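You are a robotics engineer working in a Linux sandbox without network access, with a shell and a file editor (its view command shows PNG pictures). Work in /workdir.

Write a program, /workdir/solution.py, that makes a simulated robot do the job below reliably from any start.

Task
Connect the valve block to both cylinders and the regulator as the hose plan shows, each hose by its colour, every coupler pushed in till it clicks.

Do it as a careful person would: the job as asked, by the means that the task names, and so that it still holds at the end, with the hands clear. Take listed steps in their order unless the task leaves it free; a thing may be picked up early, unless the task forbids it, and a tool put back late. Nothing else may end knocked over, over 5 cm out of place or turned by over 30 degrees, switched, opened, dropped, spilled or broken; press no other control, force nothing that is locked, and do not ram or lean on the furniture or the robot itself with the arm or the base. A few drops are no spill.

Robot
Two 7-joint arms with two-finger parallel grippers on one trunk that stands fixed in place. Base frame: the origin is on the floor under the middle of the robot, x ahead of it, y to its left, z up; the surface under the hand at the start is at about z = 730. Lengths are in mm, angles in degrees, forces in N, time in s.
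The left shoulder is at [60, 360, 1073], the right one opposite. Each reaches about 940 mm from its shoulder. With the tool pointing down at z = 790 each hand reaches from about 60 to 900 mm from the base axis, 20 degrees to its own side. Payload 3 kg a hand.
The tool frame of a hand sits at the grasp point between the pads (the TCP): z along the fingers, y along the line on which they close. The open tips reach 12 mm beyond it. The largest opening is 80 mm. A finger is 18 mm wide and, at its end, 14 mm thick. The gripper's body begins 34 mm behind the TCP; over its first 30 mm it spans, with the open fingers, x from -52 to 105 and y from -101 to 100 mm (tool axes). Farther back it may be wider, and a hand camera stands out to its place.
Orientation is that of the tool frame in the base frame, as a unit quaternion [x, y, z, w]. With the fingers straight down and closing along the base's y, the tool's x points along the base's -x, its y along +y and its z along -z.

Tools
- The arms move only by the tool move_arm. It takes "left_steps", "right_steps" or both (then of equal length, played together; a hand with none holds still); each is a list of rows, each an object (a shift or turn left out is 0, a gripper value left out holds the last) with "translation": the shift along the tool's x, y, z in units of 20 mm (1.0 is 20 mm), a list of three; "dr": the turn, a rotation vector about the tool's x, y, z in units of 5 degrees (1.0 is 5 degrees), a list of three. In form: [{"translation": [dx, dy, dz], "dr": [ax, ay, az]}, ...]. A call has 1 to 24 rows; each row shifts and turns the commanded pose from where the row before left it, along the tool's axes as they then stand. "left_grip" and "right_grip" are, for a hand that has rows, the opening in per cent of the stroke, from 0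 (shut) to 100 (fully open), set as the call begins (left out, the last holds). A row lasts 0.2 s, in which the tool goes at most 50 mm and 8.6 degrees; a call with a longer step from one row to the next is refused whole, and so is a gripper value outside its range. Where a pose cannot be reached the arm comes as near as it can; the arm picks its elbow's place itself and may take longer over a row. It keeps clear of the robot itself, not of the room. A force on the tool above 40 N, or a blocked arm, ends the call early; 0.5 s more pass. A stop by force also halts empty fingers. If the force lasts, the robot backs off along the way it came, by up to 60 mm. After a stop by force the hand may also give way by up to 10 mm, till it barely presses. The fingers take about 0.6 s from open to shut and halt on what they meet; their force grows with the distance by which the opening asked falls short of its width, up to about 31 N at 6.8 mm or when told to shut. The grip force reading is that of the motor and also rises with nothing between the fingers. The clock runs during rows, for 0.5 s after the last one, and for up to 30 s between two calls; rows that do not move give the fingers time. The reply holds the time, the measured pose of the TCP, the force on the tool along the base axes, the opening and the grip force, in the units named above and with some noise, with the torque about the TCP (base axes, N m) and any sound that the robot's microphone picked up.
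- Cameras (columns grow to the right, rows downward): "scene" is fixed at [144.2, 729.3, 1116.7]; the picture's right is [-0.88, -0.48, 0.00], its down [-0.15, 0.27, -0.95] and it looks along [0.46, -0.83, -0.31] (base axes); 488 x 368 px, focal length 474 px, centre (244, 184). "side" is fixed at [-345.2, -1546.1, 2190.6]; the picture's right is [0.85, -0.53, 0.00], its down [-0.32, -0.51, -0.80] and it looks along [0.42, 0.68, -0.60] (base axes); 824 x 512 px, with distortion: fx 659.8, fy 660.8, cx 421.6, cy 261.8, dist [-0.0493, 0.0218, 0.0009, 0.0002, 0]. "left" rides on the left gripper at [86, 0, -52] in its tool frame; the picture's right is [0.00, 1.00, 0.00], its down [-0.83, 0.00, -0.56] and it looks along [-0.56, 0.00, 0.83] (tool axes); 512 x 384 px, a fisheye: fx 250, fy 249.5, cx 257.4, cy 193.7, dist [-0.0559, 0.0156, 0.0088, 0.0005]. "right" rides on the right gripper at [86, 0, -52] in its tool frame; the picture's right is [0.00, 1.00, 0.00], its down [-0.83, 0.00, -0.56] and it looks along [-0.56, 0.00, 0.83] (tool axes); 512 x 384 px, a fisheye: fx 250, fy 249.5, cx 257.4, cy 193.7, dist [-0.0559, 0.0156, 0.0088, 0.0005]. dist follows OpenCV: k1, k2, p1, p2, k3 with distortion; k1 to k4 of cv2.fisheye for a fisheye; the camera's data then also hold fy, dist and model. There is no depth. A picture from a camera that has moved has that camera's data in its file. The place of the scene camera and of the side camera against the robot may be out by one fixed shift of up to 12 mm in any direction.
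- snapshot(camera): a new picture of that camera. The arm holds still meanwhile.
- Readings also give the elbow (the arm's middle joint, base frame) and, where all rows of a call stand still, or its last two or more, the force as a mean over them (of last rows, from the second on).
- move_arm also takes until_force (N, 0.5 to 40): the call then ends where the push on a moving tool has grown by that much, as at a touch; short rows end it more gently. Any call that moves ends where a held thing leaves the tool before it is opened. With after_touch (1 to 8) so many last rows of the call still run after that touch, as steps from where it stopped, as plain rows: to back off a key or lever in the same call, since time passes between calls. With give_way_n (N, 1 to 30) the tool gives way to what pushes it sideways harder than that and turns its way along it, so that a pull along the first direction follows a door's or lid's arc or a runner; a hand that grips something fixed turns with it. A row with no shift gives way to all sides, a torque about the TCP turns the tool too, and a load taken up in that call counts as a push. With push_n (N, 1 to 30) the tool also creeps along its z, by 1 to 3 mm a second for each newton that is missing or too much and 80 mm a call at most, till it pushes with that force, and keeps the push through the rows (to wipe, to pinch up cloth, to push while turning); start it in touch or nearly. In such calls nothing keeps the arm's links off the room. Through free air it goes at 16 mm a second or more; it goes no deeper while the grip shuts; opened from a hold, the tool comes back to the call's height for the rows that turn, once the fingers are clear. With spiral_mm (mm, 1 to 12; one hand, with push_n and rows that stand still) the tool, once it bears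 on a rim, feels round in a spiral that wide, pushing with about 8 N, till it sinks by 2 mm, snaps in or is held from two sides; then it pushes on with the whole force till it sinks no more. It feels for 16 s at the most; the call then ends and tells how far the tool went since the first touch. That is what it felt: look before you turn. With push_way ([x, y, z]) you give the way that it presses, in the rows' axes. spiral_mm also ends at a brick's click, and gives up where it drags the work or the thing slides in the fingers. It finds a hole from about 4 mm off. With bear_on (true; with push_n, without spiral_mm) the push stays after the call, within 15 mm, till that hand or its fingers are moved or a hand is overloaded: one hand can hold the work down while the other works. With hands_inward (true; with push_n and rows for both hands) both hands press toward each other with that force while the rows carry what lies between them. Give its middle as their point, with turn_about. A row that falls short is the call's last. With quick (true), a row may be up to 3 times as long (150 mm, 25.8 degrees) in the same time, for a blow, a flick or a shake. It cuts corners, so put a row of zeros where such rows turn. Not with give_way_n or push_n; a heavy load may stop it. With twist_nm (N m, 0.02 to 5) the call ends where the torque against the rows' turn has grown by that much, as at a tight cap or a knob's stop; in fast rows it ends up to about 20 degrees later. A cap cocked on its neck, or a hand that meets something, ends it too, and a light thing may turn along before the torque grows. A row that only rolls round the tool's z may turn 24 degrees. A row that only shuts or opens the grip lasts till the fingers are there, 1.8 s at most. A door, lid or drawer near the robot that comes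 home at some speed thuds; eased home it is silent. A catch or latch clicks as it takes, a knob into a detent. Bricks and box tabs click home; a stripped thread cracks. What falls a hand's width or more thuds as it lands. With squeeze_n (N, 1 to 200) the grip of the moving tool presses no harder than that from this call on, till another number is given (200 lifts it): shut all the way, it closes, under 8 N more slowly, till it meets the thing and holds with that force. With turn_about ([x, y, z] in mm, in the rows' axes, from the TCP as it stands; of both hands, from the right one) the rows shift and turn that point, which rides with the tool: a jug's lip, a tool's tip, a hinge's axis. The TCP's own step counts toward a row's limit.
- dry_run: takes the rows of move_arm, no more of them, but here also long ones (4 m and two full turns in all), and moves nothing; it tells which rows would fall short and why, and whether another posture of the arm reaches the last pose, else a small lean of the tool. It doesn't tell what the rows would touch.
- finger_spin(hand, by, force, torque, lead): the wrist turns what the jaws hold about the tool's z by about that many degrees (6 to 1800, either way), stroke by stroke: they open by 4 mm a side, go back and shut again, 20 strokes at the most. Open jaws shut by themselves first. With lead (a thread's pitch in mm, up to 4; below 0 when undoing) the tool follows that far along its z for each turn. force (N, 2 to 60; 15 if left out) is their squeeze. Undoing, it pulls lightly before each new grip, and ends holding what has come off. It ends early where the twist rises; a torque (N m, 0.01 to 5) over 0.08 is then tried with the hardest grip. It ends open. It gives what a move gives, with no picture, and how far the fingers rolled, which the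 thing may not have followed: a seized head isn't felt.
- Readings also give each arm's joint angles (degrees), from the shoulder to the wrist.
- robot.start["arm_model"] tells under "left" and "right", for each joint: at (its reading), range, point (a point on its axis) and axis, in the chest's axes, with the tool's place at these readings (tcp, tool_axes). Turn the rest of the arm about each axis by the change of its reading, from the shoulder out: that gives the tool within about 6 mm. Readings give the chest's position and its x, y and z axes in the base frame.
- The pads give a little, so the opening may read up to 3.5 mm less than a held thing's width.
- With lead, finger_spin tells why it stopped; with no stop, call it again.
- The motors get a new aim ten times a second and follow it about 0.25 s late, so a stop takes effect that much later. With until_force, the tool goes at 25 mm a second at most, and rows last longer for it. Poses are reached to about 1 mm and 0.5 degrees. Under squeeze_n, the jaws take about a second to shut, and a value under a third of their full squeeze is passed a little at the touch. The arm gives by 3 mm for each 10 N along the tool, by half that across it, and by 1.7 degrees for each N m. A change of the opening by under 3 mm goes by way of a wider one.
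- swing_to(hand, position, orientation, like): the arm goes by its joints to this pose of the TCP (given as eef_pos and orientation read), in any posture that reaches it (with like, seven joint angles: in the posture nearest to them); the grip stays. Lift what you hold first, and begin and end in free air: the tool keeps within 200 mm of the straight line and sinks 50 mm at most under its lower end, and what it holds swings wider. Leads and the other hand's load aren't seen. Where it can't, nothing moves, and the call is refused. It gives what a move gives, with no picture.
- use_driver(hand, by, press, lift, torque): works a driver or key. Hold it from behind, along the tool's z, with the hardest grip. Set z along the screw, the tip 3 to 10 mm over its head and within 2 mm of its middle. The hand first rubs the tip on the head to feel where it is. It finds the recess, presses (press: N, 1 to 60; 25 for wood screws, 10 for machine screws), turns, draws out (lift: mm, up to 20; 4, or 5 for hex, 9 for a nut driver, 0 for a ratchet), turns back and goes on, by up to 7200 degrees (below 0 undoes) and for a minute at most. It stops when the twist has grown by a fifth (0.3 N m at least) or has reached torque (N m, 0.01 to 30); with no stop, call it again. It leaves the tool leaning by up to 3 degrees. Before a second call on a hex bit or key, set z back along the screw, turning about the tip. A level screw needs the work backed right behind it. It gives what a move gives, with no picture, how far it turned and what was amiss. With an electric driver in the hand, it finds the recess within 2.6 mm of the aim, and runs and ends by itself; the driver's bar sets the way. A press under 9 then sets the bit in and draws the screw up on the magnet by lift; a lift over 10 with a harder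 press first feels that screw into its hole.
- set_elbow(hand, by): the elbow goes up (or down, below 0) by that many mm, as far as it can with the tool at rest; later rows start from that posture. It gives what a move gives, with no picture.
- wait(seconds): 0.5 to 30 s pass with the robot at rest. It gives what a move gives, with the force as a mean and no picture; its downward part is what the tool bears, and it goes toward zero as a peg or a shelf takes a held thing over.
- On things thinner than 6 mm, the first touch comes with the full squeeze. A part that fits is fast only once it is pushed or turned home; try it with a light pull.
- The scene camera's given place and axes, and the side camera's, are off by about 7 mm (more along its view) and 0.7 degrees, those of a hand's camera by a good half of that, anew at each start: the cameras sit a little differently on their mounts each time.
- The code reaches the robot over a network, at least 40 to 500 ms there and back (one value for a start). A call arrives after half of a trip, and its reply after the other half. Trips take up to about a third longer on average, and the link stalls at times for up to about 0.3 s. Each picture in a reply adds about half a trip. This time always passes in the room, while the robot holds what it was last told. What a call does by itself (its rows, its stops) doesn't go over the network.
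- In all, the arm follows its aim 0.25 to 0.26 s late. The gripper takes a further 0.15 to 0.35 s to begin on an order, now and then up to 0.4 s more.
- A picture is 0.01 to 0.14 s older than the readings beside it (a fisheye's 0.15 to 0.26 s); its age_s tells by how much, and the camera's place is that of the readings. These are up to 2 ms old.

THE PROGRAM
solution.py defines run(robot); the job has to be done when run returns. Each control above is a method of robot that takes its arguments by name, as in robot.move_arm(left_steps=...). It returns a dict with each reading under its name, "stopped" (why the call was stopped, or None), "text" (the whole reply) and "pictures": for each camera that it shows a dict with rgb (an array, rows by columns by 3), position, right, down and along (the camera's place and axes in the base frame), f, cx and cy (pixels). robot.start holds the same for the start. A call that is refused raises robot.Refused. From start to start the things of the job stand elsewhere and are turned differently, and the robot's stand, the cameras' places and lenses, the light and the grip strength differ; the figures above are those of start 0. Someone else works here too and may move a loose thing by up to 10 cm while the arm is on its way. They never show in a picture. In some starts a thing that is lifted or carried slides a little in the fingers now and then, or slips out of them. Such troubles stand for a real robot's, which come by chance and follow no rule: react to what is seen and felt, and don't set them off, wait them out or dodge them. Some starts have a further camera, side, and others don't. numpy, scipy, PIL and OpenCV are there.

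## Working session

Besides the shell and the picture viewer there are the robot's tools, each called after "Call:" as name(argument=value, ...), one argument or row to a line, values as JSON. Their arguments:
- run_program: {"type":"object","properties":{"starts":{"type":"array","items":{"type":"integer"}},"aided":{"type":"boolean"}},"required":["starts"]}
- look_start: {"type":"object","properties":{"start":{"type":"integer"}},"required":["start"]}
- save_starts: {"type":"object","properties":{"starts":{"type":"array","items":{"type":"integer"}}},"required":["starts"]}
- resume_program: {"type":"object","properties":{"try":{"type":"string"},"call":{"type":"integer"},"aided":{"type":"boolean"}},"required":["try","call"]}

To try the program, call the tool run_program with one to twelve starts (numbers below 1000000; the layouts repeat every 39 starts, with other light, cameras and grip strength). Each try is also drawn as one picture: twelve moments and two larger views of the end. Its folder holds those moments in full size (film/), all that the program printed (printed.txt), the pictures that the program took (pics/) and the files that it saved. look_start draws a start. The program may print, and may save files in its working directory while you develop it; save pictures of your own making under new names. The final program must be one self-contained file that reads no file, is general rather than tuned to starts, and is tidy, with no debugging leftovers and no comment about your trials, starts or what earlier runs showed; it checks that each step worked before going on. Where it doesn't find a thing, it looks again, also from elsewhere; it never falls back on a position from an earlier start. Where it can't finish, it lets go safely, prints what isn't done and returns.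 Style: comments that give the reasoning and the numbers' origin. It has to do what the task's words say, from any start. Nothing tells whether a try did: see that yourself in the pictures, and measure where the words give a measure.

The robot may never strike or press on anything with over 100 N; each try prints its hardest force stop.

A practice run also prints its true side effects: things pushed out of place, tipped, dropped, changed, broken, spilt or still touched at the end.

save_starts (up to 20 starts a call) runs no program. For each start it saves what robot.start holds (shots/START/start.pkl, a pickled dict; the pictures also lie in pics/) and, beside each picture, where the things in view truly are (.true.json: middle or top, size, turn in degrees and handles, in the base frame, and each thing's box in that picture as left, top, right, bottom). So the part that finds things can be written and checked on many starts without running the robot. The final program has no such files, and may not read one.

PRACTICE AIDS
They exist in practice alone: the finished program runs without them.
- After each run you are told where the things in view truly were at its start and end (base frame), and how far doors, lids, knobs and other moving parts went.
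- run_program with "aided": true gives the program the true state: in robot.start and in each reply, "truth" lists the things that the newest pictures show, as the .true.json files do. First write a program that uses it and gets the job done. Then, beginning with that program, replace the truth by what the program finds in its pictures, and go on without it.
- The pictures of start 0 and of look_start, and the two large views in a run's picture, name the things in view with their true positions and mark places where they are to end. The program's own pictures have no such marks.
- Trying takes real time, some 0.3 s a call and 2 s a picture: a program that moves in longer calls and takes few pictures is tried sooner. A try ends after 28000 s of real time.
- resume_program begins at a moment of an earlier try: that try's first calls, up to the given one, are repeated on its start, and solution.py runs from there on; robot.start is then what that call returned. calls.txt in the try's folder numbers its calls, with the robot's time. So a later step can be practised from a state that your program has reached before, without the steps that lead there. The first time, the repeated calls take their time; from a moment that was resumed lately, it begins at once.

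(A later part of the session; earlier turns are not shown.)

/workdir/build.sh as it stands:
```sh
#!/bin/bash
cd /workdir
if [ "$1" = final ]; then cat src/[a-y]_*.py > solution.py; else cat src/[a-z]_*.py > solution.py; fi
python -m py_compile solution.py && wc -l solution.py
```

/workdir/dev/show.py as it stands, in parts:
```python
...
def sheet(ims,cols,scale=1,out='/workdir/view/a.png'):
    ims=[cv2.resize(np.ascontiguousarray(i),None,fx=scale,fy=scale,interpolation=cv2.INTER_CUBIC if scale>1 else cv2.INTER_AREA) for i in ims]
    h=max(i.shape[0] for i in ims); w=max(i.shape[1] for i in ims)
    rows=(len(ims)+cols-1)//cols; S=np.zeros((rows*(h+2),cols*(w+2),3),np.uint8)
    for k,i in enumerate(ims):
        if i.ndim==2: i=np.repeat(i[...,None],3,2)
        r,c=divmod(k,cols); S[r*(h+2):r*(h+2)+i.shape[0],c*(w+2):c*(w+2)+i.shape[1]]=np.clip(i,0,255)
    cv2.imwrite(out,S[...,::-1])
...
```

```bash
cd /workdir; cat src/i_hands.py src/j_job.py src/z_debug.py
```

```text
# ---------------------------------------------------------------------------- doing a step

HOVER_Z = 100.0     # from here up the gripper may turn anywhere in front of the rig
CARRY_Z = 78.0      # a held coupler and the fingers pass over the plugged ones


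def at_height(pose, z):
    return np.r_[pose[:2], z, pose[3:]]


def must(done, trouble):
    if not done:
        raise Setback(trouble)


def touch_down(arm, pose, opening):
    """Set the fingers on the table; how far above it they have come to rest."""
    must(arm.go(at_height(pose, HOVER_Z), opening=opening), "the arm didn't get there")
    must(arm.go(at_height(pose, 62), step=20), "the way down is blocked")
    arm.settle(at_height(pose, 62))
    for force in (5, 7):    # the first stop may be for a hose that gives way
        arm.travel(at_height(arm.aim, pose[2] - 3), step=5, until_force=force)
        if arm.pose()[2] < pose[2] + 1.5:
            break
    return arm.pose()[2] - pose[2]


def carry(arm, *poses, **options):
    width = arm.width()
    arrived = arm.go(*poses, **options)
    must(arm.width() > width - 2.5, "it slipped out of the fingers")
    must(arrived, "the arm was stopped")


def lay_down(arm, pose):
    """Lower what is held at a pose until it rests on something, and open the fingers."""
    arm.go(at_height(pose, arm.aim[2]), step=25)
    arm.travel(shifted(pose, z=2), step=5, until_force=5)
    arm.still(3, opening=arm.width() + 9)


def withdraw(arm):
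    """Straight up, slowly at first, so that the fingers leave the hoses lying."""
    arm.aim = arm.pose()
    arm.travel(shifted(arm.aim, z=25), step=12)
    arm.travel(at_height(arm.aim, max(arm.aim[2], 140)), step=30)


def rake(job, step):
    arm = step.arm
    must(touch_down(arm, step.start, 0) < 8, "the fingers didn't get down behind the hose")
    arm.travel(shifted(arm.pose(), z=1.5))
    drawn = arm.travel(at_height(step.finish, step.finish[2] + 1.5), step=5, until_force=12)
    arm.travel(shifted(arm.aim, x=5))
    must(drawn, "the hose is caught")


def shift(job, step):
    arm = step.arm
    must(touch_down(arm, step.start, PINCH_OPENING) < 3, "something lies under the fingers")
    arm.still(4, opening=0)
    must(arm.width() > 2.5, "the fingers missed the hose")
    carry(arm, shifted(step.start, z=22), step=12)
    try:
        carry(arm, shifted(step.finish, z=22), step=5, until_force=8)
    finally:
        lay_down(arm, at_height(arm.aim, PINCH_Z))


def plug(job, step):
    arm = step.arm
    must(touch_down(arm, step.start, GRIP_OPENING) < 3, "something lies under the fingers")
    arm.still(4, opening=0)
    must(14.3 < arm.width() < 17.5, "the grip on the coupler is bad")
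    try:
        carry(arm, at_height(step.start, CARRY_Z), step=20)
        carry(arm, at_height(shifted(step.finish, x=-60), CARRY_Z), at_height(shifted(step.finish, x=-25), CARRY_Z), step=25)
        arm.look()
        push_home(arm, step.finish)
    except Setback:
        if arm.width() > 2.5:
            arm.go(at_height(shifted(arm.aim, x=-25 if arm.aim[0] > -60 else 0), arm.aim[2]), step=10)
            arm.go(at_height(arm.aim, CARRY_Z), step=20)
            lay_down(arm, step.start)
        raise
    job.filled[step.port] = True
    arm.still(3, opening=GRIP_OPENING - 3)
    arm.travel(shifted(arm.aim, x=-8, z=28), step=10)


def push_home(arm, seat):
    """Feel for the hole with the coupler's tip, push till it clicks and try it with a pull."""
    front = shifted(seat, x=BODY_END - TIP_END - 6)
    for spiral in (7, 12):
        for force in (6, 10):
            if arm.travel(shifted(front, x=-6), front, step=5, until_force=force):
                break
        arm.settle(front)
        way = tool_axes(arm.aim).T @ [1, 0, 0]
        reply = arm.still(3, push_n=20, spiral_mm=spiral, push_way=way.tolist())
        arm.aim = arm.pose()
        must(arm.width() > 12, "it slipped out of the fingers")
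        if arm.aim[0] > seat[0] - 7 and holds(arm):
            return
        arm.travel(np.r_[front[0], arm.aim[1:]], step=5)
    raise Setback("the coupler didn't go in")


def holds(arm):
    """Whether the coupler stays in when the hand draws back with a few newtons."""
    home = arm.aim
    for back in (1.5, 3, 4.5):
        arm.travel(shifted(home, x=-back), rest=3)
        if arm.force()[0] > 3.5:
            arm.travel(shifted(home, x=-0.5))
            return True
    return False


ACTIONS = {"plug": plug, "shift": shift, "rake": rake}


# ---------------------------------------------------------------------------- the job

def look_pose(x, y, height):
    """The pose that puts the camera about over a place, short of the rig's solid parts."""
    return tool_pose([min(x + 60, -25), y, height], 0, -20)


class Job:
    MOST_STEPS = 60

    def __init__(self, robot):
        self.robot = robot
        self.arms = [Arm(robot, hand) for hand in HANDS]
        self.plan = None
        self.filled = np.zeros(len(PORTS), bool)
        self.spent = []     # the steps on each hose since a coupler of it last went in

    def stand_by(self, arm):
        """Take an arm out of the other's way, high at its own side."""
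        pose = tool_pose((np.array([340, arm.side * 600, 1100]) - arm.rig[:3]) @ arm.rig_axes)
        if np.abs(arm.aim - pose).max() > 5:
            arm.go(pose)

    def use(self, arm):
        self.stand_by(self.arms[arm is self.arms[0]])

    def view_from(self, arm, pose):
        arm.go(pose, rest=2)    # the rest rows outlast the lag of the arm and the picture
        return arm.look()

    def set_up(self):
        views = [View(arm, self.robot.start["pictures"][arm.hand]) for arm in self.arms]
        rig = find_rig(views)
        for x, y, lean in ((450, 220, 0), (520, 330, 10), (560, 180, 20)):
            if rig is None:
                rig = find_rig([self.view_from(arm, tool_pose([x, arm.side * y, 330], 0, lean)) for arm in self.arms])
        if rig is None:
            raise Unfinished("the row of ports wasn't found")
        for arm in self.arms:
            arm.set_rig(rig)
        for arm in self.arms:
            self.use(arm)
            self.study_rig(arm)
        if self.plan is None:
            raise Unfinished("the hose plan couldn't be read")

    def study_rig(self, arm):
        """Read the plan, and look at the ports from near and far and from both sides."""
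        side, views = arm.side, []
        y = side * 75 - 15
        for x, aside in ((-60, 0), (-30, -side * 70), (-30, side * 70)):
            if self.plan is None:
                self.plan = read_plan(self.view_from(arm, tool_pose([x, y + aside, 320], 0, 40)))
        for higher in (0, 30):
            for x, aside, z, yaw, lean in ((-130, 0, 190, 0, 22), (-70, 150, 120, 0, 22), (-110, -50, 130, -35, 5),
                                           (-70, 60, 110, 35, 15), (-50, -20, 100, 0, 15)):
                views.append(self.view_from(arm, tool_pose([x - higher, y + side * aside, z + higher], side * yaw, lean)))
            found = calibrate(arm, views)
            arm.go(shifted(arm.aim, x=-60, z=100))
            if found:
                return
        raise Unfinished("the ports couldn't be measured")

    def survey(self):
        """Both hands side by side over the table, the one that worked last going first."""
        sights = []
        for arm in sorted(self.arms, key=lambda arm: arm.aim[2]):
            arm.go(look_pose(-170, arm.side * 260 - 30, 280), rest=2)
            arm.reset_posture()
            sights.append(Sight(arm.look()))
        return sights

    def choose(self):
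        """The next step, checked from close by; None if nothing more can be done."""
        sights = self.survey()
        further = [look_pose(x, y, 200) for x in (-330, -70) for y in (-450, -200, 100, 380)]
        for _ in range(len(further) + 6):
            planner = Planner(self, Table(sights, self.plan, self.filled))
            step = planner.best()
            if step is None:
                if not further:
                    return None
                pose = further.pop()
                arm = planner.arm_for(pose)
            elif any(sight.place[2] < 250 and np.linalg.norm(sight.place[:2] - step.start[:2]) < 90 for sight in sights):
                return step
            else:
                arm, pose = step.arm, look_pose(*step.start[:2], 150)
            if arm:
                self.use(arm)
                sights.append(Sight(self.view_from(arm, pose)))
        return step

    def do(self, step):
        self.use(step.arm)
        self.spent.append(step)
        try:
            ACTIONS[step.kind](self, step)
        except Setback as trouble:
            print(f"{step.kind} {COLOURS[step.colour]}: {trouble}")
            step.arm.still(3, opening=step.arm.width() + 4 if step.kind != "rake" else 0)
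        withdraw(step.arm)
        if step.port is not None and self.filled[step.port]:
            self.spent = [other for other in self.spent if other.colour != step.colour]

    def work(self):
        for _ in range(self.MOST_STEPS):
            if self.filled.all():
                return
            step = self.choose()
            if step is None:
                raise Unfinished("no loose coupler can be found or freed")
            self.do(step)
        raise Unfinished("too many steps have failed")


def run(robot):
    job = Job(robot)
    try:
        job.set_up()
        job.work()
    except Unfinished as reason:
        left = ", ".join(name for name, filled in zip(PORT_NAMES, job.filled) if not filled)
        print(f"Not finished, as {reason}. Ports without a hose: {left}.")
    for arm in sorted(job.arms, key=lambda arm: arm.aim[2]):
        job.stand_by(arm)


# ======================= DEBUG =======================
import pickle, time as _time
LOG = []
_PAL = np.array([[230,30,30],[240,210,0],[0,170,60],[30,90,255],[0,0,0],[200,170,230]], np.float32)
def _r(x, n=0): return np.round(np.asarray(x, float), n).tolist() if n else np.round(np.asarray(x, float)).astype(int).tolist()
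_STATE = dict(n=0, table=None, t=0)
def _out(*a):
    with open('detail.txt', 'a') as f: print(*a, file=f)
def _draw(T, step):
    L = np.dstack(T.layers); im = np.clip(255*(1-L.sum(-1, keepdims=True)), 0, 255) + L@_PAL
    im = np.ascontiguousarray(np.clip(im, 0, 255).astype(np.uint8))
    px = lambda p: (np.round((np.asarray(p)-MAP_FROM)[..., ::-1])).astype(np.int32)
    for e in T.ends:
        cv2.polylines(im, [px(laid(np.array([[-13,-9],[13,-9],[26,0],[13,9],[-13,9]]), e.point, e.yaw))], True, (255,0,255) if e.score else (0,200,200), 1)
        for p in e.run[::3]: cv2.circle(im, tuple(px(p[:2]).tolist()), 1, (255,255,255), -1)
    if step:
        for p, c in ((step.start, (255,120,0)), (step.finish, (0,200,200))):
            cv2.polylines(im, [px(laid(np.array([[-9,-27],[9,-27],[9,27],[-9,27]]), p[:2], p[3]))], True, c, 2)
        cv2.line(im, tuple(px(step.start[:2]).tolist()), tuple(px(step.finish[:2]).tolist()), (255,120,0), 1)
    im = np.ascontiguousarray(im[::-1, ::-1][:420])
    if step: cv2.putText(im, f"{_STATE['n']} {step.kind} {COLOURS[step.colour]} {step.arm.hand[0]} {step.cost:.1f}", (10, 405), 0, 1.1, (0,0,0), 2)
    return im
_best = Planner.best
def _pbest(self):
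    t = _time.process_time(); s = _best(self); _STATE['table'] = self.table
    _out('  plan', s and (s.kind, COLOURS[s.colour], s.arm.hand, round(s.cost, 1), _r(s.start[[0,1,3]])), 'cpu', round(_time.process_time()-t, 1))
    return s
Planner.best = _pbest
_look = Arm.look
def _alook(self):
    r = self.robot.snapshot(camera=self.hand)
    pic = dict(r['pictures'][self.hand]); v = View(self, pic)
    pic = dict(pic, rgb=cv2.imencode('.jpg', pic['rgb'][..., ::-1], [1, 97, cv2.IMWRITE_JPEG_SAMPLING_FACTOR, cv2.IMWRITE_JPEG_SAMPLING_FACTOR_444])[1])
    LOG.append(dict(n=_STATE['n'], hand=self.hand, pic=pic, truth=r.get('truth'), pose=self.pose(), width=self.width(), filled=_STATE['job'].filled.copy()))
    return v
Arm.look = _alook
_call = Arm.call
def _acall(self, rows, opening=None, **o):
    r = _call(self, rows, opening, **o); _STATE['t'] = r['time_s']
    extra = [l for l in r['text'].split('\n') if not l.startswith(('left_', 'right_', 'time_s', 'chest'))]
    _out('    ', r['time_s'], self.hand[0], len(rows), {k: v for k, v in o.items() if k != 'push_way'}, opening, _r(self.pose(), 1), 'F', _r(self.force(), 1), 'w', self.width(), 'j', _r(self.read('joint angles')), ' | '.join(extra)[:330])
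    if 'spiral_mm' in o: _STATE['sp'].append(('snap' in r['text'], _r(self.pose()[:3] - _STATE['step'].finish[:3], 1)))
    return r
Arm.call = _acall
_do = Job.do
def _jdo(self, step):
    cv2.imwrite(f"map{_STATE['n']:02d}.png", _draw(_STATE['table'], step)[..., ::-1])
    _out('STEP', _STATE['n'], step.kind, COLOURS[step.colour], step.arm.hand, step.port, _r(step.start), _r(step.finish))
    _STATE.update(step=step, sp=[]); _do(self, step)
    print(_STATE['n'], step.kind, COLOURS[step.colour], step.arm.hand[0], step.port if step.port is not None else '', _STATE['sp'] or '', int(_STATE['t']))
    _STATE['n'] += 1
Job.do = _jdo
_init = Job.__init__
def _jinit(self, robot): _STATE['job'] = self; _init(self, robot)
Job.__init__ = _jinit
_run = run
def run(robot):
    try:
        _run(robot)
        if _STATE['job'].plan is not None:
            j = _STATE['job']; cv2.imwrite(f"map{_STATE['n']:02d}.png", _draw(_STATE['table'], None)[..., ::-1])
    finally:
        j = _STATE['job']
        pickle.dump(dict(log=LOG, start=robot.start, plan=j.plan, cal={a.hand: (a.rig, a.mount_error) for a in j.arms}), open('log.pkl', 'wb'))
```

```bash
cd /workdir; ./build.sh; cat dev/lib.py dev/show.py
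```

```text
1099 solution.py
import pickle, sys, glob, numpy as np
sys.path.insert(0,'/workdir')
src=''.join(open(f).read() for f in sorted(glob.glob('/workdir/src/[a-y]_*.py')))
open('/workdir/dev/sol.py','w').write(src)
from dev.sol import *
class FakeRobot:
    def __init__(s,start): s.start=start
    class Refused(Exception): pass
def load(run):
    d=pickle.load(open(f'/workdir/runs/{run}/log.pkl','rb'))
    rb=FakeRobot(d['start']); arms={h:Arm(rb,h) for h in HANDS}
    for h,a in arms.items():
        a.mount_error=d['cal'][h][1]; a.set_rig(d['cal'][h][0])
    return d,arms
PAL=np.array([[230,30,30],[240,210,0],[0,170,60],[30,90,255],[0,0,0],[200,170,230]],np.float32)
def draw(T,extra=None):
    L=np.dstack(T.layers); im=np.clip(255*(1-L.sum(-1,keepdims=True)),0,255)+L@PAL
    im=np.ascontiguousarray(np.clip(im,0,255).astype(np.uint8))
    px=lambda p:(np.round((np.asarray(p)-MAP_FROM)[...,::-1])).astype(np.int32)
    for e in T.ends:
        cv2.polylines(im,[px(laid(np.array([[-13,-9],[13,-9],[26,0],[13,9],[-13,9]]),e.point,e.yaw))],True,(255,0,255),1)
        for p in e.run[::2]: cv2.circle(im,tuple(px(p[:2]).tolist()),1,(255,255,255) ,-1)
        cv2.circle(im,tuple(px(e.run[-1,:2]).tolist()),5,(255,120,0),1)
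    if extra: extra(im,px)
    return im[::-1,::-1]
def truth_ends(a,truth):
    out=[]
    for x in truth or []:
        if 'coupler' in x['name']:
            c=(x['centre']-a.rig[:3])@a.rig_axes; yaw=x['yaw']+90-a.rig[3]
            out.append((COLOURS.index(x['name'].split()[0]),c[:2]-1.5*heading(yaw),yaw,c[2]))
    return out
def compare(a,T,truth,near=None):
    res=[]
    for c,p,yaw,z in truth_ends(a,truth):
        if near is not None and np.linalg.norm(p-near)>100: continue
        es=[e for e in T.ends if e.colour==c and np.linalg.norm(e.point-p)<25]
        if not es: res.append((c,np.nan,np.nan,np.nan,0,z)); continue
        e=es[0]; d=e.point-p
        res.append((c,d@heading(yaw),d@heading(yaw+90),nearest_angle(e.yaw-yaw,0),e.score,z))
    return res
import pickle,sys,cv2,numpy as np,glob
def sheet(ims,cols,scale=1,out='/workdir/view/a.png'):
    ims=[cv2.resize(np.ascontiguousarray(i),None,fx=scale,fy=scale,interpolation=cv2.INTER_CUBIC if scale>1 else cv2.INTER_AREA) for i in ims]
    h=max(i.shape[0] for i in ims); w=max(i.shape[1] for i in ims)
    rows=(len(ims)+cols-1)//cols; S=np.zeros((rows*(h+2),cols*(w+2),3),np.uint8)
    for k,i in enumerate(ims):
        if i.ndim==2: i=np.repeat(i[...,None],3,2)
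        r,c=divmod(k,cols); S[r*(h+2):r*(h+2)+i.shape[0],c*(w+2):c*(w+2)+i.shape[1]]=np.clip(i,0,255)
    cv2.imwrite(out,S[...,::-1])
if __name__=='__main__':
    tags=sys.argv[2].split(','); ims=[]
    for run in sys.argv[1].split(','):
        d=pickle.load(open(glob.glob(f'/workdir/runs/{run}/log.pkl')[0],'rb'))
        ims+=[e['pic']['rgb'][:300] for e in d['log'] if e['tag'] in tags]
    sheet(ims[:int(sys.argv[5])] if len(sys.argv)>5 else ims,int(sys.argv[3]),float(sys.argv[4]))
```

Call:
run_program(
  starts=[0,1,2,3],
  aided=true,
)

```text
start 0: the program ran to its end; ended at 1164 s after 569 calls; force stops 4, the hardest at 40 N; side effects: none; picture: runs/012_start0/film.png
truly, at the start (base frame, mm): red air hose middle [526.0, 22.0, 734.0]; red coupler middle [502.0, 278.0, 737.0], turned 5.0 degrees; red coupler middle [550.0, -234.0, 737.0], turned -175.0 degrees; yellow air hose middle [449.0, 23.0, 734.0]; yellow coupler middle [460.0, 280.0, 737.0], turned -2.0 degrees; yellow coupler middle [438.0, -235.0, 737.0], turned 178.0 degrees; green air hose middle [668.0, -117.0, 734.0]; green coupler middle [688.0, 140.0, 737.0], turned -4.0 degrees; green coupler middle [650.0, -374.0, 737.0], turned 178.0 degrees; black air hose middle [501.0, -86.0, 734.0]; black coupler middle [514.0, 171.0, 738.0], turned -5.0 degrees; black coupler middle [491.0, -343.0, 737.0], turned 177.0 degrees; blue air hose middle [631.0, 51.0, 735.0]; blue coupler middle [588.0, 304.0, 737.0], turned 9.0 degrees; blue coupler middle [697.0, -198.0, 738.0], turned -160.0 degrees; hose plan middle [904.0, -59.0, 898.0], turned -93.0 degrees
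truly, at the end (base frame, mm): red air hose middle [602.0, 46.0, 768.0]; red coupler middle [698.0, 170.0, 775.0], turned -87.0 degrees; red coupler middle [698.0, 61.0, 775.0], turned -89.0 degrees; yellow air hose middle [570.0, -84.0, 748.0]; yellow coupler middle [698.0, 20.0, 774.0], turned -89.0 degrees; yellow coupler middle [693.0, -189.0, 774.0], turned -91.0 degrees; green air hose middle [588.0, 138.0, 751.0]; green coupler middle [698.0, 291.0, 775.0], turned -89.0 degrees; green coupler middle [698.0, -19.0, 775.0], turned -90.0 degrees; black air hose middle [598.0, -143.0, 769.0]; black coupler middle [698.0, -58.0, 775.0], turned 87.0 degrees; black coupler middle [698.0, -309.0, 775.0], turned 89.0 degrees; blue air hose middle [591.0, -258.0, 753.0]; blue coupler middle [698.0, -99.0, 775.0], turned -89.0 degrees; blue coupler middle [698.0, -424.0, 775.0], turned -91.0 degrees; steel rest block middle [270.0, -820.0, 772.0], turned -90.0 degrees
0 rake green r   85
1 plug blue l 6 [(True, [-0.0, -0.4, -0.1])] 140
2 plug blue r 9 [(True, [2.9, 0.4, -0.8])] 191
3 plug red l 1 [(True, [0.4, -0.2, 0.1])] 244
4 shift red r   290
5 plug yellow r 7 [(False, [-4.2, -0.1, -2.9])] 352
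6 plug yellow l 3 [(True, [-0.0, -0.4, -0.7])] 404
7 shift red l   446
8 plug green r 4 [(True, [-0.7, 0.2, -0.3])] 500
9 shift green l   543
10 plug green l 0 [(True, [0.3, -0.3, 0.4])] 591
11 shift red l   631
plug red: the grip on the coupler is bad
12 plug red r 2  666
plug red: the coupler didn't go in
13 plug red r 2 [(False, [-13.2, 5.3, 2.2]), (False, [-13.1, -5.6, 1.0])] 761
14 plug red r 2 [(True, [2.4, 0.3, 0.1])] 817
15 plug black l 5 [(True, [0.7, -0.1, -0.0])] 870
shift black: the arm was stopped
16 shift black r   930
17 shift black r   973
18 shift black l   1028
19 shift black r   1070
20 shift black r   1108
21 plug black r 8 [(True, [1.8, 0.3, -0.4])] 1160

start 1: the program ran to its end; ended at 1518 s after 751 calls; force stops 8, the hardest at 48 N; side effects: none; picture: runs/012_start1/film.png
truly, at the start (base frame, mm): red air hose middle [555.0, 71.0, 734.0]; red coupler middle [551.0, 328.0, 737.0], turned 5.0 degrees; red coupler middle [525.0, -183.0, 737.0], turned 168.0 degrees; yellow air hose middle [503.0, 81.0, 734.0]; yellow coupler middle [517.0, 338.0, 737.0], turned -3.0 degrees; yellow coupler middle [489.0, -176.0, 737.0], turned 177.0 degrees; green air hose middle [645.0, 13.0, 734.0]; green coupler middle [640.0, 271.0, 737.0], turned 1.0 degrees; green coupler middle [651.0, -244.0, 737.0], turned -179.0 degrees; black air hose middle [582.0, -104.0, 737.0]; black coupler middle [536.0, 148.0, 737.0], turned 18.0 degrees; black coupler middle [597.0, -360.0, 737.0], turned -179.0 degrees; blue air hose middle [588.0, -35.0, 737.0]; blue coupler middle [573.0, 223.0, 737.0], turned 4.0 degrees; blue coupler middle [605.0, -291.0, 737.0], turned -175.0 degrees; hose plan middle [880.0, -2.0, 898.0], turned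 -91.0 degrees
truly, at the end (base frame, mm): red air hose middle [572.0, 209.0, 757.0]; red coupler middle [695.0, 221.0, 775.0], turned -91.0 degrees; red coupler middle [696.0, 111.0, 775.0], turned -91.0 degrees; yellow air hose middle [557.0, 18.0, 745.0]; yellow coupler middle [698.0, 71.0, 775.0], turned -90.0 degrees; yellow coupler middle [640.0, -146.0, 739.0], turned -124.0 degrees; green air hose middle [585.0, 194.0, 764.0]; green coupler middle [696.0, 341.0, 774.0], turned -91.0 degrees; green coupler middle [698.0, 31.0, 774.0], turned -89.0 degrees; black air hose middle [577.0, -132.0, 753.0]; black coupler middle [698.0, -9.0, 775.0], turned -89.0 degrees; black coupler middle [698.0, -259.0, 775.0], turned -94.0 degrees; blue air hose middle [521.0, -21.0, 755.0]; blue coupler middle [671.0, -43.0, 744.0], turned -22.0 degrees; blue coupler middle [612.0, -84.0, 741.0], turned 50.0 degrees; steel rest block middle [270.0, -770.0, 772.0], turned -90.0 degrees
0 rake green r   79
1 plug red l 1 [(True, [1.0, -0.2, -0.1])] 136
2 plug yellow l 3 [(True, [0.4, -0.4, 0.3])] 188
3 plug yellow l 7 [(True, [0.9, -0.1, 0.3])] 240
4 plug black r 8 [(True, [1.5, -1.0, 0.5])] 289
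5 plug blue r 9 [(True, [-2.4, -0.7, 0.4])] 335
shift black: something lies under the fingers
6 shift black l   367
shift red: something lies under the fingers
7 shift red r   416
shift black: something lies under the fingers
8 shift black l   459
shift blue: something lies under the fingers
9 shift blue r   495
shift black: something lies under the fingers
10 shift black l   530
shift red: something lies under the fingers
11 shift red r   574
shift black: something lies under the fingers
12 shift black l   618
shift blue: something lies under the fingers
13 shift blue r   655
shift blue: something lies under the fingers
14 shift blue r   695
shift red: something lies under the fingers
15 shift red l   728
shift blue: the fingers missed the hose
16 shift blue r   759
plug green: something lies under the fingers
17 plug green r 4  790
shift blue: the fingers missed the hose
18 shift blue r   827
19 plug red r 2 [(True, [1.0, -1.2, 0.7])] 886
20 shift black l   929
21 plug black l 5 [(True, [2.2, -0.3, -0.1])] 989
22 plug blue r 6 [(False, [-3.7, -0.8, 1.0])] 1047
23 shift green l   1100
24 plug green l 0 [(True, [1.0, -0.3, 0.4])] 1150
shift green: the arm was stopped
25 shift green l   1199
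shift green: the fingers missed the hose
26 shift green l   1236
27 shift green l   1275
plug green: the grip on the coupler is bad
28 plug green l 4  1306
plug green: the grip on the coupler is bad
29 plug green l 4  1344
plug green: the grip on the coupler is bad
30 plug green l 4  1379
plug green: the grip on the coupler is bad
31 plug green l 4  1414
32 shift green l   1457
33 plug green l 4 [(True, [-0.2, 0.0, -2.0])] 1513

start 2: the program ran to its end; ended at 1011 s after 512 calls; force stops 4, the hardest at 40 N; side effects: none; picture: runs/012_start2/film.png
truly, at the start (base frame, mm): red air hose middle [506.0, 8.0, 737.0]; red coupler middle [515.0, 263.0, 737.0], turned 6.0 degrees; red coupler middle [436.0, -234.0, 738.0], turned 155.0 degrees; yellow air hose middle [453.0, -83.0, 734.0]; yellow coupler middle [421.0, 173.0, 737.0], turned 7.0 degrees; yellow coupler middle [486.0, -338.0, 737.0], turned -173.0 degrees; green air hose middle [676.0, 55.0, 734.0]; green coupler middle [666.0, 312.0, 737.0], turned 1.0 degrees; green coupler middle [688.0, -202.0, 737.0], turned -177.0 degrees; black air hose middle [520.0, -43.0, 734.0]; black coupler middle [489.0, 212.0, 737.0], turned 7.0 degrees; black coupler middle [552.0, -299.0, 737.0], turned -173.0 degrees; blue air hose middle [632.0, -106.0, 734.0]; blue coupler middle [678.0, 147.0, 738.0], turned -12.0 degrees; blue coupler middle [596.0, -361.0, 737.0], turned 174.0 degrees; hose plan middle [900.0, 19.0, 898.0], turned -91.0 degrees
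truly, at the end (base frame, mm): red air hose middle [653.0, 32.0, 783.0]; red coupler middle [698.0, 170.0, 775.0], turned -86.0 degrees; red coupler middle [698.0, 61.0, 775.0], turned -89.0 degrees; yellow air hose middle [572.0, -80.0, 751.0]; yellow coupler middle [698.0, 21.0, 775.0], turned -90.0 degrees; yellow coupler middle [698.0, -189.0, 774.0], turned -90.0 degrees; green air hose middle [586.0, 140.0, 749.0]; green coupler middle [694.0, 291.0, 774.0], turned -89.0 degrees; green coupler middle [698.0, -19.0, 775.0], turned -91.0 degrees; black air hose middle [577.0, -178.0, 754.0]; black coupler middle [698.0, -59.0, 775.0], turned -90.0 degrees; black coupler middle [698.0, -309.0, 775.0], turned -90.0 degrees; blue air hose middle [592.0, -259.0, 752.0]; blue coupler middle [698.0, -99.0, 775.0], turned -90.0 degrees; blue coupler middle [698.0, -424.0, 775.0], turned -90.0 degrees; steel rest block middle [270.0, -820.0, 772.0], turned -90.0 degrees
0 rake green r   118
1 plug blue r 9 [(True, [1.2, 0.4, -0.0])] 177
2 shift blue r   220
3 plug blue r 6 [(True, [-2.0, 0.5, -0.2])] 273
4 plug green l 0 [(False, [-2.9, 0.0, -2.7])] 321
5 rake green l   349
6 plug green r 4 [(True, [-0.5, 0.8, -0.0])] 395
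7 plug red l 1 [(True, [1.4, -0.3, 0.5])] 439
plug red: the coupler didn't go in
8 plug red r 2 [(False, [-12.5, -2.3, 5.4]), (False, [-12.4, -0.9, 6.7])] 529
plug red: the coupler didn't go in
9 plug red r 2 [(False, [-12.6, 4.2, 3.9]), (False, [-12.5, -5.9, -2.0])] 622
10 shift red r   664
11 plug red r 2 [(True, [-1.5, 0.5, 0.2])] 718
12 plug yellow l 3 [(True, [-1.1, -0.2, -0.2])] 767
13 shift yellow r   805
14 plug yellow r 7 [(True, [0.9, 0.8, -1.0])] 851
15 plug black l 5 [(True, [-0.2, 0.1, -0.2])] 900
16 shift black r   931
17 shift black r   963
18 plug black r 8 [(True, [1.6, 0.6, 0.2])] 1007

start 3: the program ran to its end; ended at 870 s after 445 calls; force stops 7, the hardest at 50 N; side effects: none; picture: runs/012_start3/film.png
truly, at the start (base frame, mm): red air hose middle [557.0, -17.0, 734.0]; red coupler middle [558.0, 241.0, 737.0], turned 0.0 degrees; red coupler middle [555.0, -274.0, 737.0], turned 180.0 degrees; yellow air hose middle [492.0, -155.0, 734.0]; yellow coupler middle [468.0, 101.0, 737.0], turned 7.0 degrees; yellow coupler middle [505.0, -412.0, 737.0], turned -179.0 degrees; green air hose middle [612.0, 51.0, 736.0]; green coupler middle [652.0, 303.0, 737.0], turned -4.0 degrees; green coupler middle [507.0, -177.0, 743.0], turned 142.0 degrees; black air hose middle [514.0, -28.0, 734.0]; black coupler middle [504.0, 229.0, 737.0], turned 3.0 degrees; black coupler middle [523.0, -286.0, 737.0], turned -176.0 degrees; blue air hose middle [604.0, -86.0, 734.0]; blue coupler middle [577.0, 169.0, 737.0], turned 6.0 degrees; blue coupler middle [632.0, -342.0, 737.0], turned -176.0 degrees; hose plan middle [883.0, -73.0, 898.0], turned -90.0 degrees
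truly, at the end (base frame, mm): red air hose middle [552.0, 156.0, 746.0]; red coupler middle [665.0, 183.0, 738.0], turned -98.0 degrees; red coupler middle [696.0, 62.0, 775.0], turned -92.0 degrees; yellow air hose middle [569.0, -75.0, 753.0]; yellow coupler middle [696.0, 21.0, 774.0], turned -90.0 degrees; yellow coupler middle [697.0, -189.0, 775.0], turned -91.0 degrees; green air hose middle [463.0, -102.0, 747.0]; green coupler middle [698.0, -19.0, 775.0], turned 90.0 degrees; green coupler middle [251.0, -243.0, 738.0], turned -51.0 degrees; black air hose middle [576.0, -181.0, 755.0]; black coupler middle [698.0, -59.0, 775.0], turned -90.0 degrees; black coupler middle [698.0, -309.0, 775.0], turned -90.0 degrees; blue air hose middle [589.0, -260.0, 751.0]; blue coupler middle [694.0, -100.0, 774.0], turned -88.0 degrees; blue coupler middle [698.0, -424.0, 775.0], turned -90.0 degrees; steel rest block middle [270.0, -820.0, 772.0], turned -90.0 degrees
0 rake blue r   76
1 plug blue r 9 [(True, [2.1, 0.9, 0.1])] 128
2 plug blue r 6 [(False, [-3.9, 1.1, -2.3])] 176
3 plug yellow r 7 [(True, [-2.0, 1.1, -0.1])] 236
4 plug yellow l 3 [(True, [-0.6, -0.1, -0.0])] 285
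5 plug red l 1 [(True, [-0.8, -0.2, -0.3])] 329
6 shift red l   366
7 shift red l   404
8 plug red r 2 [(True, [0.2, 1.3, -6.9])] 462
9 plug black r 8 [(True, [1.8, 0.8, -0.3])] 510
10 plug black l 5 [(True, [0.4, -0.1, 0.3])] 557
11 shift green r   598
shift green: the arm was stopped
12 shift green l   644
13 plug green l 0 [(False, [-4.4, -0.4, -7.7])] 698
shift green: the arm was stopped
14 shift green r   738
15 shift green l   776
16 shift green l   817
17 plug green l 4 [(True, [-0.3, 0.0, 0.1])] 865
```

View /workdir/runs/012_start0/film.png

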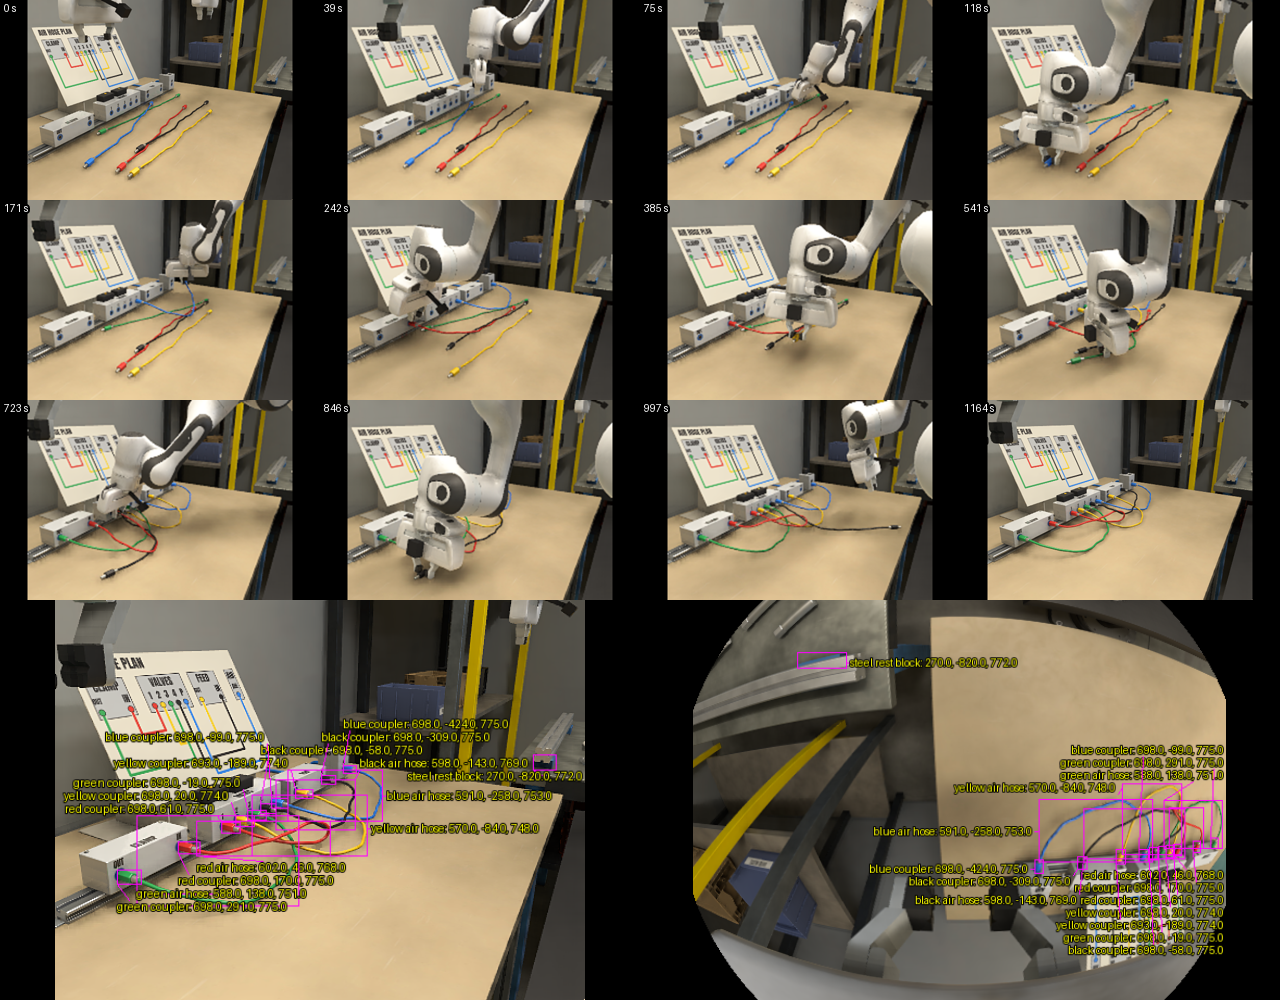

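```bash
cd /workdir; ls runs/012_start0 runs/012_start0/film | head -60; awk '/^STEP 5 /,/^STEP 6 /' runs/012_start0/detail.txt | cut -c1-420
```

```text
runs/012_start0:
calls.txt
detail.txt
film
film.png
log.pkl
map00.png
map01.png
map02.png
map03.png
map04.png
map05.png
map06.png
map07.png
map08.png
map09.png
map10.png
map11.png
map12.png
map13.png
map14.png
map15.png
map16.png
map17.png
map18.png
map19.png
map20.png
map21.png
map22.png
pics
printed.txt
solution.py

runs/012_start0/film:
00_0s.png
01_39s.png
02_75s.png
03_118s.png
04_171s.png
05_242s.png
06_385s.png
07_541s.png
08_723s.png
09_846s.png
10_997s.png
11_1164s.png
STEP 5 plug yellow right 7 [-272, -208, 14, -93, 15, 0] [-20, -170, 52, 0, 15, 0]
     321.8 r 16 {} 26.0 [-271.4, -206.3, 101.0, -92.8, 15.0, 0.1] F [0.7, -0.8, 0.5] w 25.6 j [86, 16, -59, 152, 1, 28, 119] right joints allow a turn about the tool's z of: [40.0, -340.0] | stops so far: 2, the hardest at 40 N
     323.0 r 2 {} None [-271.3, -206.7, 62.5, -92.9, 15.0, 0.1] F [-0.4, -0.7, -0.3] w 25.6 j [80, 25, -50, 150, 17, 23, 108] right joints allow a turn about the tool's z of: [40.0, -360.0] | stops so far: 2, the hardest at 40 N
     326.2 r 11 {'until_force': 5} None [-271.3, -207.7, 14.3, -92.9, 15.0, 0.1] F [-0.4, -0.3, 0.1] w 25.6 j [71, 34, -38, 147, 28, 17, 101] right joints allow a turn about the tool's z of: [40.0, -360.0] | stops so far: 2, the hardest at 40 N | stopped in row 11 (right hand): the force on the tool changed by as much as was asked; the commanded pose now lies on the row's line, as far along as the tool got
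     328.2 r 4 {} 0 [-271.3, -207.6, 14.3, -92.9, 15.0, 0.1] F [-0.2, 0.2, 0.0] w 15.9 j [71, 34, -38, 147, 28, 17, 101] right joints allow a turn about the tool's z of: [40.0, -360.0] | stops so far: 2, the hardest at 40 N
     329.7 r 4 {} None [-272.8, -208.4, 75.8, -92.9, 15.0, 0.1] F [0.8, 0.3, -0.7] w 15.9 j [90, 27, -58, 150, 24, 26, 103] right joints allow a turn about the tool's z of: [40.0, -350.0] | stops so far: 2, the hardest at 40 N
     333.3 r 14 {} None [-44.6, -169.1, 77.6, 0.0, 15.2, 0.1] F [-0.8, -0.5, 0.1] w 15.6 j [28, 34, -11, 119, 6, 13, 14] right joints allow a turn about the tool's z of: [140.0, -270.0] | stops so far: 2, the hardest at 40 N
     336.1 r 8 {'until_force': 6} None [-38.9, -169.7, 52.2, 0.0, 15.2, 0.1] F [0.3, 0.5, 0.4] w 15.6 j [27, 38, -10, 117, 7, 11, 14] right joints allow a turn about the tool's z of: [140.0, -270.0] | stops so far: 2, the hardest at 40 N
     342.6 r 3 {'push_n': 20, 'spiral_mm': 7} None [-24.2, -170.1, 48.8, 0.3, 13.9, -0.0] F [-7.5, 0.2, -0.0] w 15.3 j [26, 40, -9, 113, 6, 14, 13] right joints allow a turn about the tool's z of: [140.0, -270.0] | the right tool went since the first touch: [8.2, -0.8, -2.8] | stops so far: 2, the hardest at 40 N | stopped in row 3 (right hand): it sank and bears again, or is held from two sides; the commanded pose i
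     344.1 r 4 {} None [-24.2, -170.2, 48.8, 0.3, 13.9, -0.0] F [2.7, 1.3, -0.8] w 15.3 j [26, 40, -9, 113, 6, 14, 13] right joints allow a turn about the tool's z of: [140.0, -270.0] | stops so far: 2, the hardest at 40 N
     345.7 r 4 {} None [-24.4, -170.1, 48.8, 0.3, 14.0, -0.0] F [6.3, 0.8, -1.8] w 15.2 j [26, 40, -9, 113, 6, 14, 13] right joints allow a turn about the tool's z of: [140.0, -270.0] | stops so far: 2, the hardest at 40 N
     346.6 r 1 {} None [-24.4, -170.2, 48.8, 0.3, 13.9, -0.0] F [-1.6, 1.8, 0.1] w 15.2 j [26, 40, -9, 113, 6, 14, 13] right joints allow a turn about the tool's z of: [140.0, -270.0] | stops so far: 2, the hardest at 40 N
     348.4 r 3 {} 23.0 [-24.2, -170.9, 49.0, 0.3, 13.9, -0.0] F [-0.5, 0.5, -0.1] w 23.0 j [25, 40, -9, 113, 6, 14, 12] right joints allow a turn about the tool's z of: [140.0, -270.0] | stops so far: 2, the hardest at 40 N
     349.7 r 3 {} None [-33.1, -170.6, 77.1, 0.3, 13.9, -0.0] F [0.7, 0.1, -0.4] w 23.0 j [27, 36, -10, 116, 6, 16, 13] right joints allow a turn about the tool's z of: [140.0, -270.0] | stops so far: 2, the hardest at 40 N
     351.1 r 3 {} None [-32.9, -170.7, 101.3, 0.4, 13.9, 0.1] F [-0.5, -0.9, 0.9] w 23.0 j [27, 32, -11, 117, 5, 18, 13] right joints allow a turn about the tool's z of: [140.0, -270.0] | stops so far: 2, the hardest at 40 N
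     352.2 r 2 {} None [-33.4, -171.7, 138.2, 0.3, 13.9, -0.0] F [0.1, -0.1, 0.0] w 23.0 j [28, 28, -12, 118, 4, 22, 14] right joints allow a turn about the tool's z of: [140.0, -260.0] | stops so far: 2, the hardest at 40 N
     354.4 r 7 {} None [-108.5, -288.2, 281.2, 0.0, -20.0, 0.0] F [-0.6, -0.3, 0.7] w 23.0 j [18, 15, -14, 106, 5, 80, 2] right joints allow a turn about the tool's z of: [120.0, -210.0] | stops so far: 2, the hardest at 40 N
     358.8 l 14 {} None [-112.9, 235.2, 280.2, 0.1, -20.6, 0.0] F [0.6, -0.6, 0.2] w 22.8 j [16, 16, -3, 103, 6, 80, 11] left joints allow a turn about the tool's z of: [220.0, -110.0] | stops so far: 2, the hardest at 40 N
     359.8 l 1 {} None [-109.5, 230.0, 280.5, 0.2, -20.0, 0.3] F [0.7, 0.4, 0.4] w 22.8 j [17, 17, -3, 102, 5, 80, 12] left joints allow a turn about the tool's z of: [220.0, -110.0] | stops so far: 2, the hardest at 40 N
  plan ('plug', 'yellow', 'left', np.float64(10.6), [-264, 207, 99]) cpu 0.1
     364.9 r 11 {} None [-372.0, -580.3, 366.7, -0.1, -0.0, 0.0] F [-0.1, -0.2, -0.6] w 23.0 j [-3, -40, -33, 146, -22, 71, -22] right joints allow a turn about the tool's z of: [220.0, -220.0] | stops so far: 2, the hardest at 40 N
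     367.1 l 7 {} None [-199.7, 205.0, 148.5, 0.2, -20.0, 0.2] F [0.1, -0.3, -0.1] w 22.8 j [19, 16, 0, 126, 8, 57, 14] left joints allow a turn about the tool's z of: [230.0, -110.0] | stops so far: 2, the hardest at 40 N
     368.0 l 1 {} None [-204.9, 207.5, 151.1, -0.4, -19.9, -0.2] F [0.4, 0.6, 0.9] w 22.8 j [19, 15, 0, 128, 8, 57, 13] left joints allow a turn about the tool's z of: [230.0, -110.0] | stops so far: 2, the hardest at 40 N
  plan ('plug', 'yellow', 'left', np.float64(10.2), [-264, 208, 97]) cpu 0.1
STEP 6 plug yellow left 3 [-264, 208, 14, 97, 15, 0] [-20, 40, 52, 0, 15, 0]
```

```bash
cd /workdir; cat > dev/sp.sh <<'EOF'
for r in "$@"; do echo == $r; grep -E "^STEP.*plug|spiral_mm" runs/$r/detail.txt | sed -E 's/j \[[^]]*\]//; s/(left|right) joints allow[^|]*\|//; s/stops so far[^|]*\|//; s/the (left|right) tool went since the first touch://; s/stopped in row [0-9]+ \((left|right) hand\)://; s/; the commanded.*//; s/\{.push_n.: 20, .spiral_mm.://' | cut -c1-230; done
EOF
bash dev/sp.sh 012_start0 012_start1 012_start3 | grep -v "^STEP" 
```

```text
== 012_start0
     130.4 l 3  7} None [-20.0, -80.4, 51.6, 0.1, 13.9, 0.7] F [-6.5, 1.2, 1.2] w 16.0    [8.8, 0.1, 0.4] | heard: snap |  it sank and bears again, or is held from two sides
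     181.3 r 3  7} None [-17.1, -404.6, 50.9, -0.3, 14.3, -0.1] F [-5.4, -0.1, -0.4] w 15.0    [8.9, -0.1, 0.0] | heard: snap |  it sank and bears again, or is held from two sides
     234.4 l 3  7} None [-19.6, 189.8, 51.8, -0.1, 14.4, 0.1] F [-5.6, 0.1, 1.0] w 16.1    [8.7, 0.1, 0.3] | heard: snap |  it sank and bears again, or is held from two sides
     342.6 r 3  7} None [-24.2, -170.1, 48.8, 0.3, 13.9, -0.0] F [-7.5, 0.2, -0.0] w 15.3    [8.2, -0.8, -2.8] |   it sank and bears again, or is held from two sides
     395.8 l 3  7} None [-20.0, 39.6, 51.0, 0.2, 13.2, 0.3] F [-6.5, 1.1, -0.1] w 15.9    [8.7, -0.1, 0.8] | heard: snap |   it sank and bears again, or is held from two sides
     490.8 r 3  7} None [-20.7, 0.2, 51.4, 0.2, 14.2, -0.4] F [-6.0, -1.3, 1.0] w 16.1    [8.9, 0.0, 0.3] | heard: snap |   it sank and bears again, or is held from two sides
     582.1 l 3  7} None [-19.7, 309.7, 52.1, 0.1, 14.5, 0.2] F [-5.7, 0.3, 0.8] w 16.0    [8.4, 0.1, 0.1] | heard: snap |   it sank and bears again, or is held from two sides
     722.5 r 3  7} None [-33.2, 85.3, 53.9, 0.0, 14.6, 0.1] F [-7.8, 0.1, -0.3] w 14.2    [0.2, 5.2, 2.4] | stops so far: 4, the hardest at 40 N
     744.7 r 3  12} None [-33.1, 74.4, 52.7, -0.1, 15.5, 0.3] F [-7.9, 0.2, -0.4] w 14.2    [-0.1, -5.6, 2.4] | stops so far: 4, the hardest at 40 N
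     808.2 r 3  7} None [-17.6, 80.3, 51.8, -0.2, 14.7, -0.1] F [-5.8, -1.0, 0.7] w 15.5    [8.4, 0.1, 0.0] | heard: snap |   it sank and bears again, or is held from two sides
     860.7 l 3  7} None [-19.3, -40.1, 51.7, -0.2, 14.2, 0.2] F [-6.0, 1.3, 0.8] w 16.3    [9.0, 0.0, 0.4] | heard: snap |   it sank and bears again, or is held from two sides
     1150.9 r 3  7} None [-18.2, -289.7, 51.3, -0.3, 14.1, 0.0] F [-5.7, 0.0, -0.2] w 15.9    [8.8, 0.0, 0.5] | heard: snap |   it sank and bears again, or is held from two sides
== 012_start1
     126.9 l 3  7} None [-19.0, 189.8, 51.6, -0.3, 14.2, 0.1] F [-6.1, -0.0, 0.8] w 15.8    [6.4, 0.2, 0.3] | heard: snap |  it sank and bears again, or is held from two sides
     178.8 l 3  7} None [-19.6, 39.6, 52.0, -0.4, 14.5, 0.0] F [-5.8, -0.4, 1.4] w 16.0    [6.3, 0.1, 0.3] | heard: snap |  it sank and bears again, or is held from two sides
     232.3 l 3  7} None [-19.1, -170.1, 52.0, 0.1, 14.3, -0.0] F [-6.1, 0.8, 0.0] w 15.7    [8.7, -0.1, 0.4] | heard: snap |  it sank and bears again, or is held from two sides
     281.3 r 3  7} None [-18.5, -291.0, 52.2, -0.2, 14.4, -0.1] F [-6.9, -0.5, 1.2] w 15.2    [9.0, 0.0, 0.2] | heard: snap |  it sank and bears again, or is held from two sides
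     327.3 r 3  7} None [-22.4, -405.7, 52.1, -0.5, 14.3, -0.2] F [-6.5, -1.1, 0.6] w 15.7    [8.9, -0.4, 0.1] | heard: snap |   it sank and bears again, or is held from two sides
     876.7 r 3  7} None [-19.0, 78.8, 52.4, 0.2, 13.8, -0.2] F [-6.8, -0.7, 0.3] w 16.2    [13.0, -2.5, 0.4] | heard: snap |   it sank and bears again, or is held from two sides
     981.2 l 3  7} None [-17.8, -40.3, 51.6, 0.4, 14.1, 0.2] F [-6.1, 0.5, 0.9] w 15.6    [11.6, -0.1, 0.8] | heard: snap |   it sank and bears again, or is held from two sides
     1038.3 r 3  7} None [-23.7, -80.8, 52.7, 0.0, 14.7, -0.3] F [-6.9, -0.9, 1.6] w 15.5    [6.5, -0.3, 0.2] |   it sank and bears again, or is held from two sides
     1141.0 l 3  7} None [-19.0, 309.7, 52.1, -0.2, 14.3, -0.1] F [-6.9, -1.1, 0.9] w 15.6    [8.7, 0.0, 0.3] | heard: snap |   it sank and bears again, or is held from two sides
     1504.5 l 3  7} None [-20.2, 0.0, 49.7, -0.3, 13.6, 0.1] F [-7.7, 0.2, -0.2] w 14.4    [12.7, 1.1, -2.1] | heard: snap |   it sank and bears again, or is held from two sides
== 012_start3
     119.0 r 3  7} None [-17.9, -404.1, 51.8, 0.1, 13.7, 0.4] F [-6.4, 1.3, 0.6] w 16.0    [6.7, -0.2, 0.0] | heard: snap |   it sank and bears again, or is held from two sides
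     169.3 r 3  7} None [-23.9, -78.9, 49.4, -0.1, 13.6, -0.4] F [-6.6, -0.6, -0.3] w 15.7    [8.3, 0.5, -0.7] |   it sank and bears again, or is held from two sides
     226.8 r 3  7} None [-22.0, -168.9, 51.6, 0.3, 13.6, -0.1] F [-6.1, 1.0, -0.5] w 15.6    [9.2, -0.1, 0.4] | heard: snap |   it sank and bears again, or is held from two sides
     275.9 l 3  7} None [-20.6, 39.9, 51.7, 0.0, 14.5, 0.1] F [-6.4, 0.1, 0.5] w 15.9    [6.5, 0.2, -0.2] | heard: snap |   it sank and bears again, or is held from two sides
     322.4 l 3  7} None [-20.8, 189.8, 51.4, -0.2, 13.8, 0.1] F [-6.1, -0.5, 1.2] w 16.0    [7.1, 0.4, -0.1] | heard: snap |   it sank and bears again, or is held from two sides
     453.8 r 3  7} None [-19.8, 81.3, 44.8, -0.1, 14.0, -0.5] F [-7.6, -0.5, -0.2] w 14.1    [13.0, 1.0, -6.0] | heard: snap |   it sank and bears again, or is held from two sides
     501.8 r 3  7} None [-18.2, -289.2, 51.4, 0.4, 14.0, -0.0] F [-5.7, 0.6, -0.1] w 16.2    [8.9, 0.0, 0.2] | heard: snap |   it sank and bears again, or is held from two sides
     548.9 l 3  7} None [-19.6, -40.1, 52.0, 0.1, 14.4, 0.1] F [-6.1, 0.5, 0.9] w 16.2    [9.0, 0.0, -0.2] | heard: snap |   it sank and bears again, or is held from two sides
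     689.5 l 3  7} None [-24.4, 309.6, 44.0, 0.1, 14.1, 0.2] F [-7.9, 0.5, -0.7] w 15.6    [7.5, 0.3, -6.2] |   it sank and bears again, or is held from two sides
     856.0 l 3  7} None [-20.3, 0.0, 51.8, -0.1, 14.0, 0.1] F [-5.9, 0.3, -0.4] w 16.2    [8.9, 0.4, 0.2] | heard: snap |   it sank and bears again, or is held from two sides
```

```bash
cd /workdir; cat > dev/maps.py <<'EOF'
import sys,cv2,numpy as np
sys.path.insert(0,'/workdir')
from dev.show import sheet
run=sys.argv[1]; ns=[]
for t in sys.argv[2].split(','):
    if '-' in t: a,b=t.split('-'); ns+=range(int(a),int(b)+1)
    else: ns.append(int(t))
import os
ims=[cv2.imread(f'/workdir/runs/{run}/map{n:02d}.png')[...,::-1] for n in ns if os.path.exists(f'/workdir/runs/{run}/map{n:02d}.png')]
sheet(ims,int(sys.argv[3]) if len(sys.argv)>3 else 3,float(sys.argv[4]) if len(sys.argv)>4 else 0.45)
EOF
python dev/maps.py 012_start1 0-23 3 0.45
```

```text
(no output)
```

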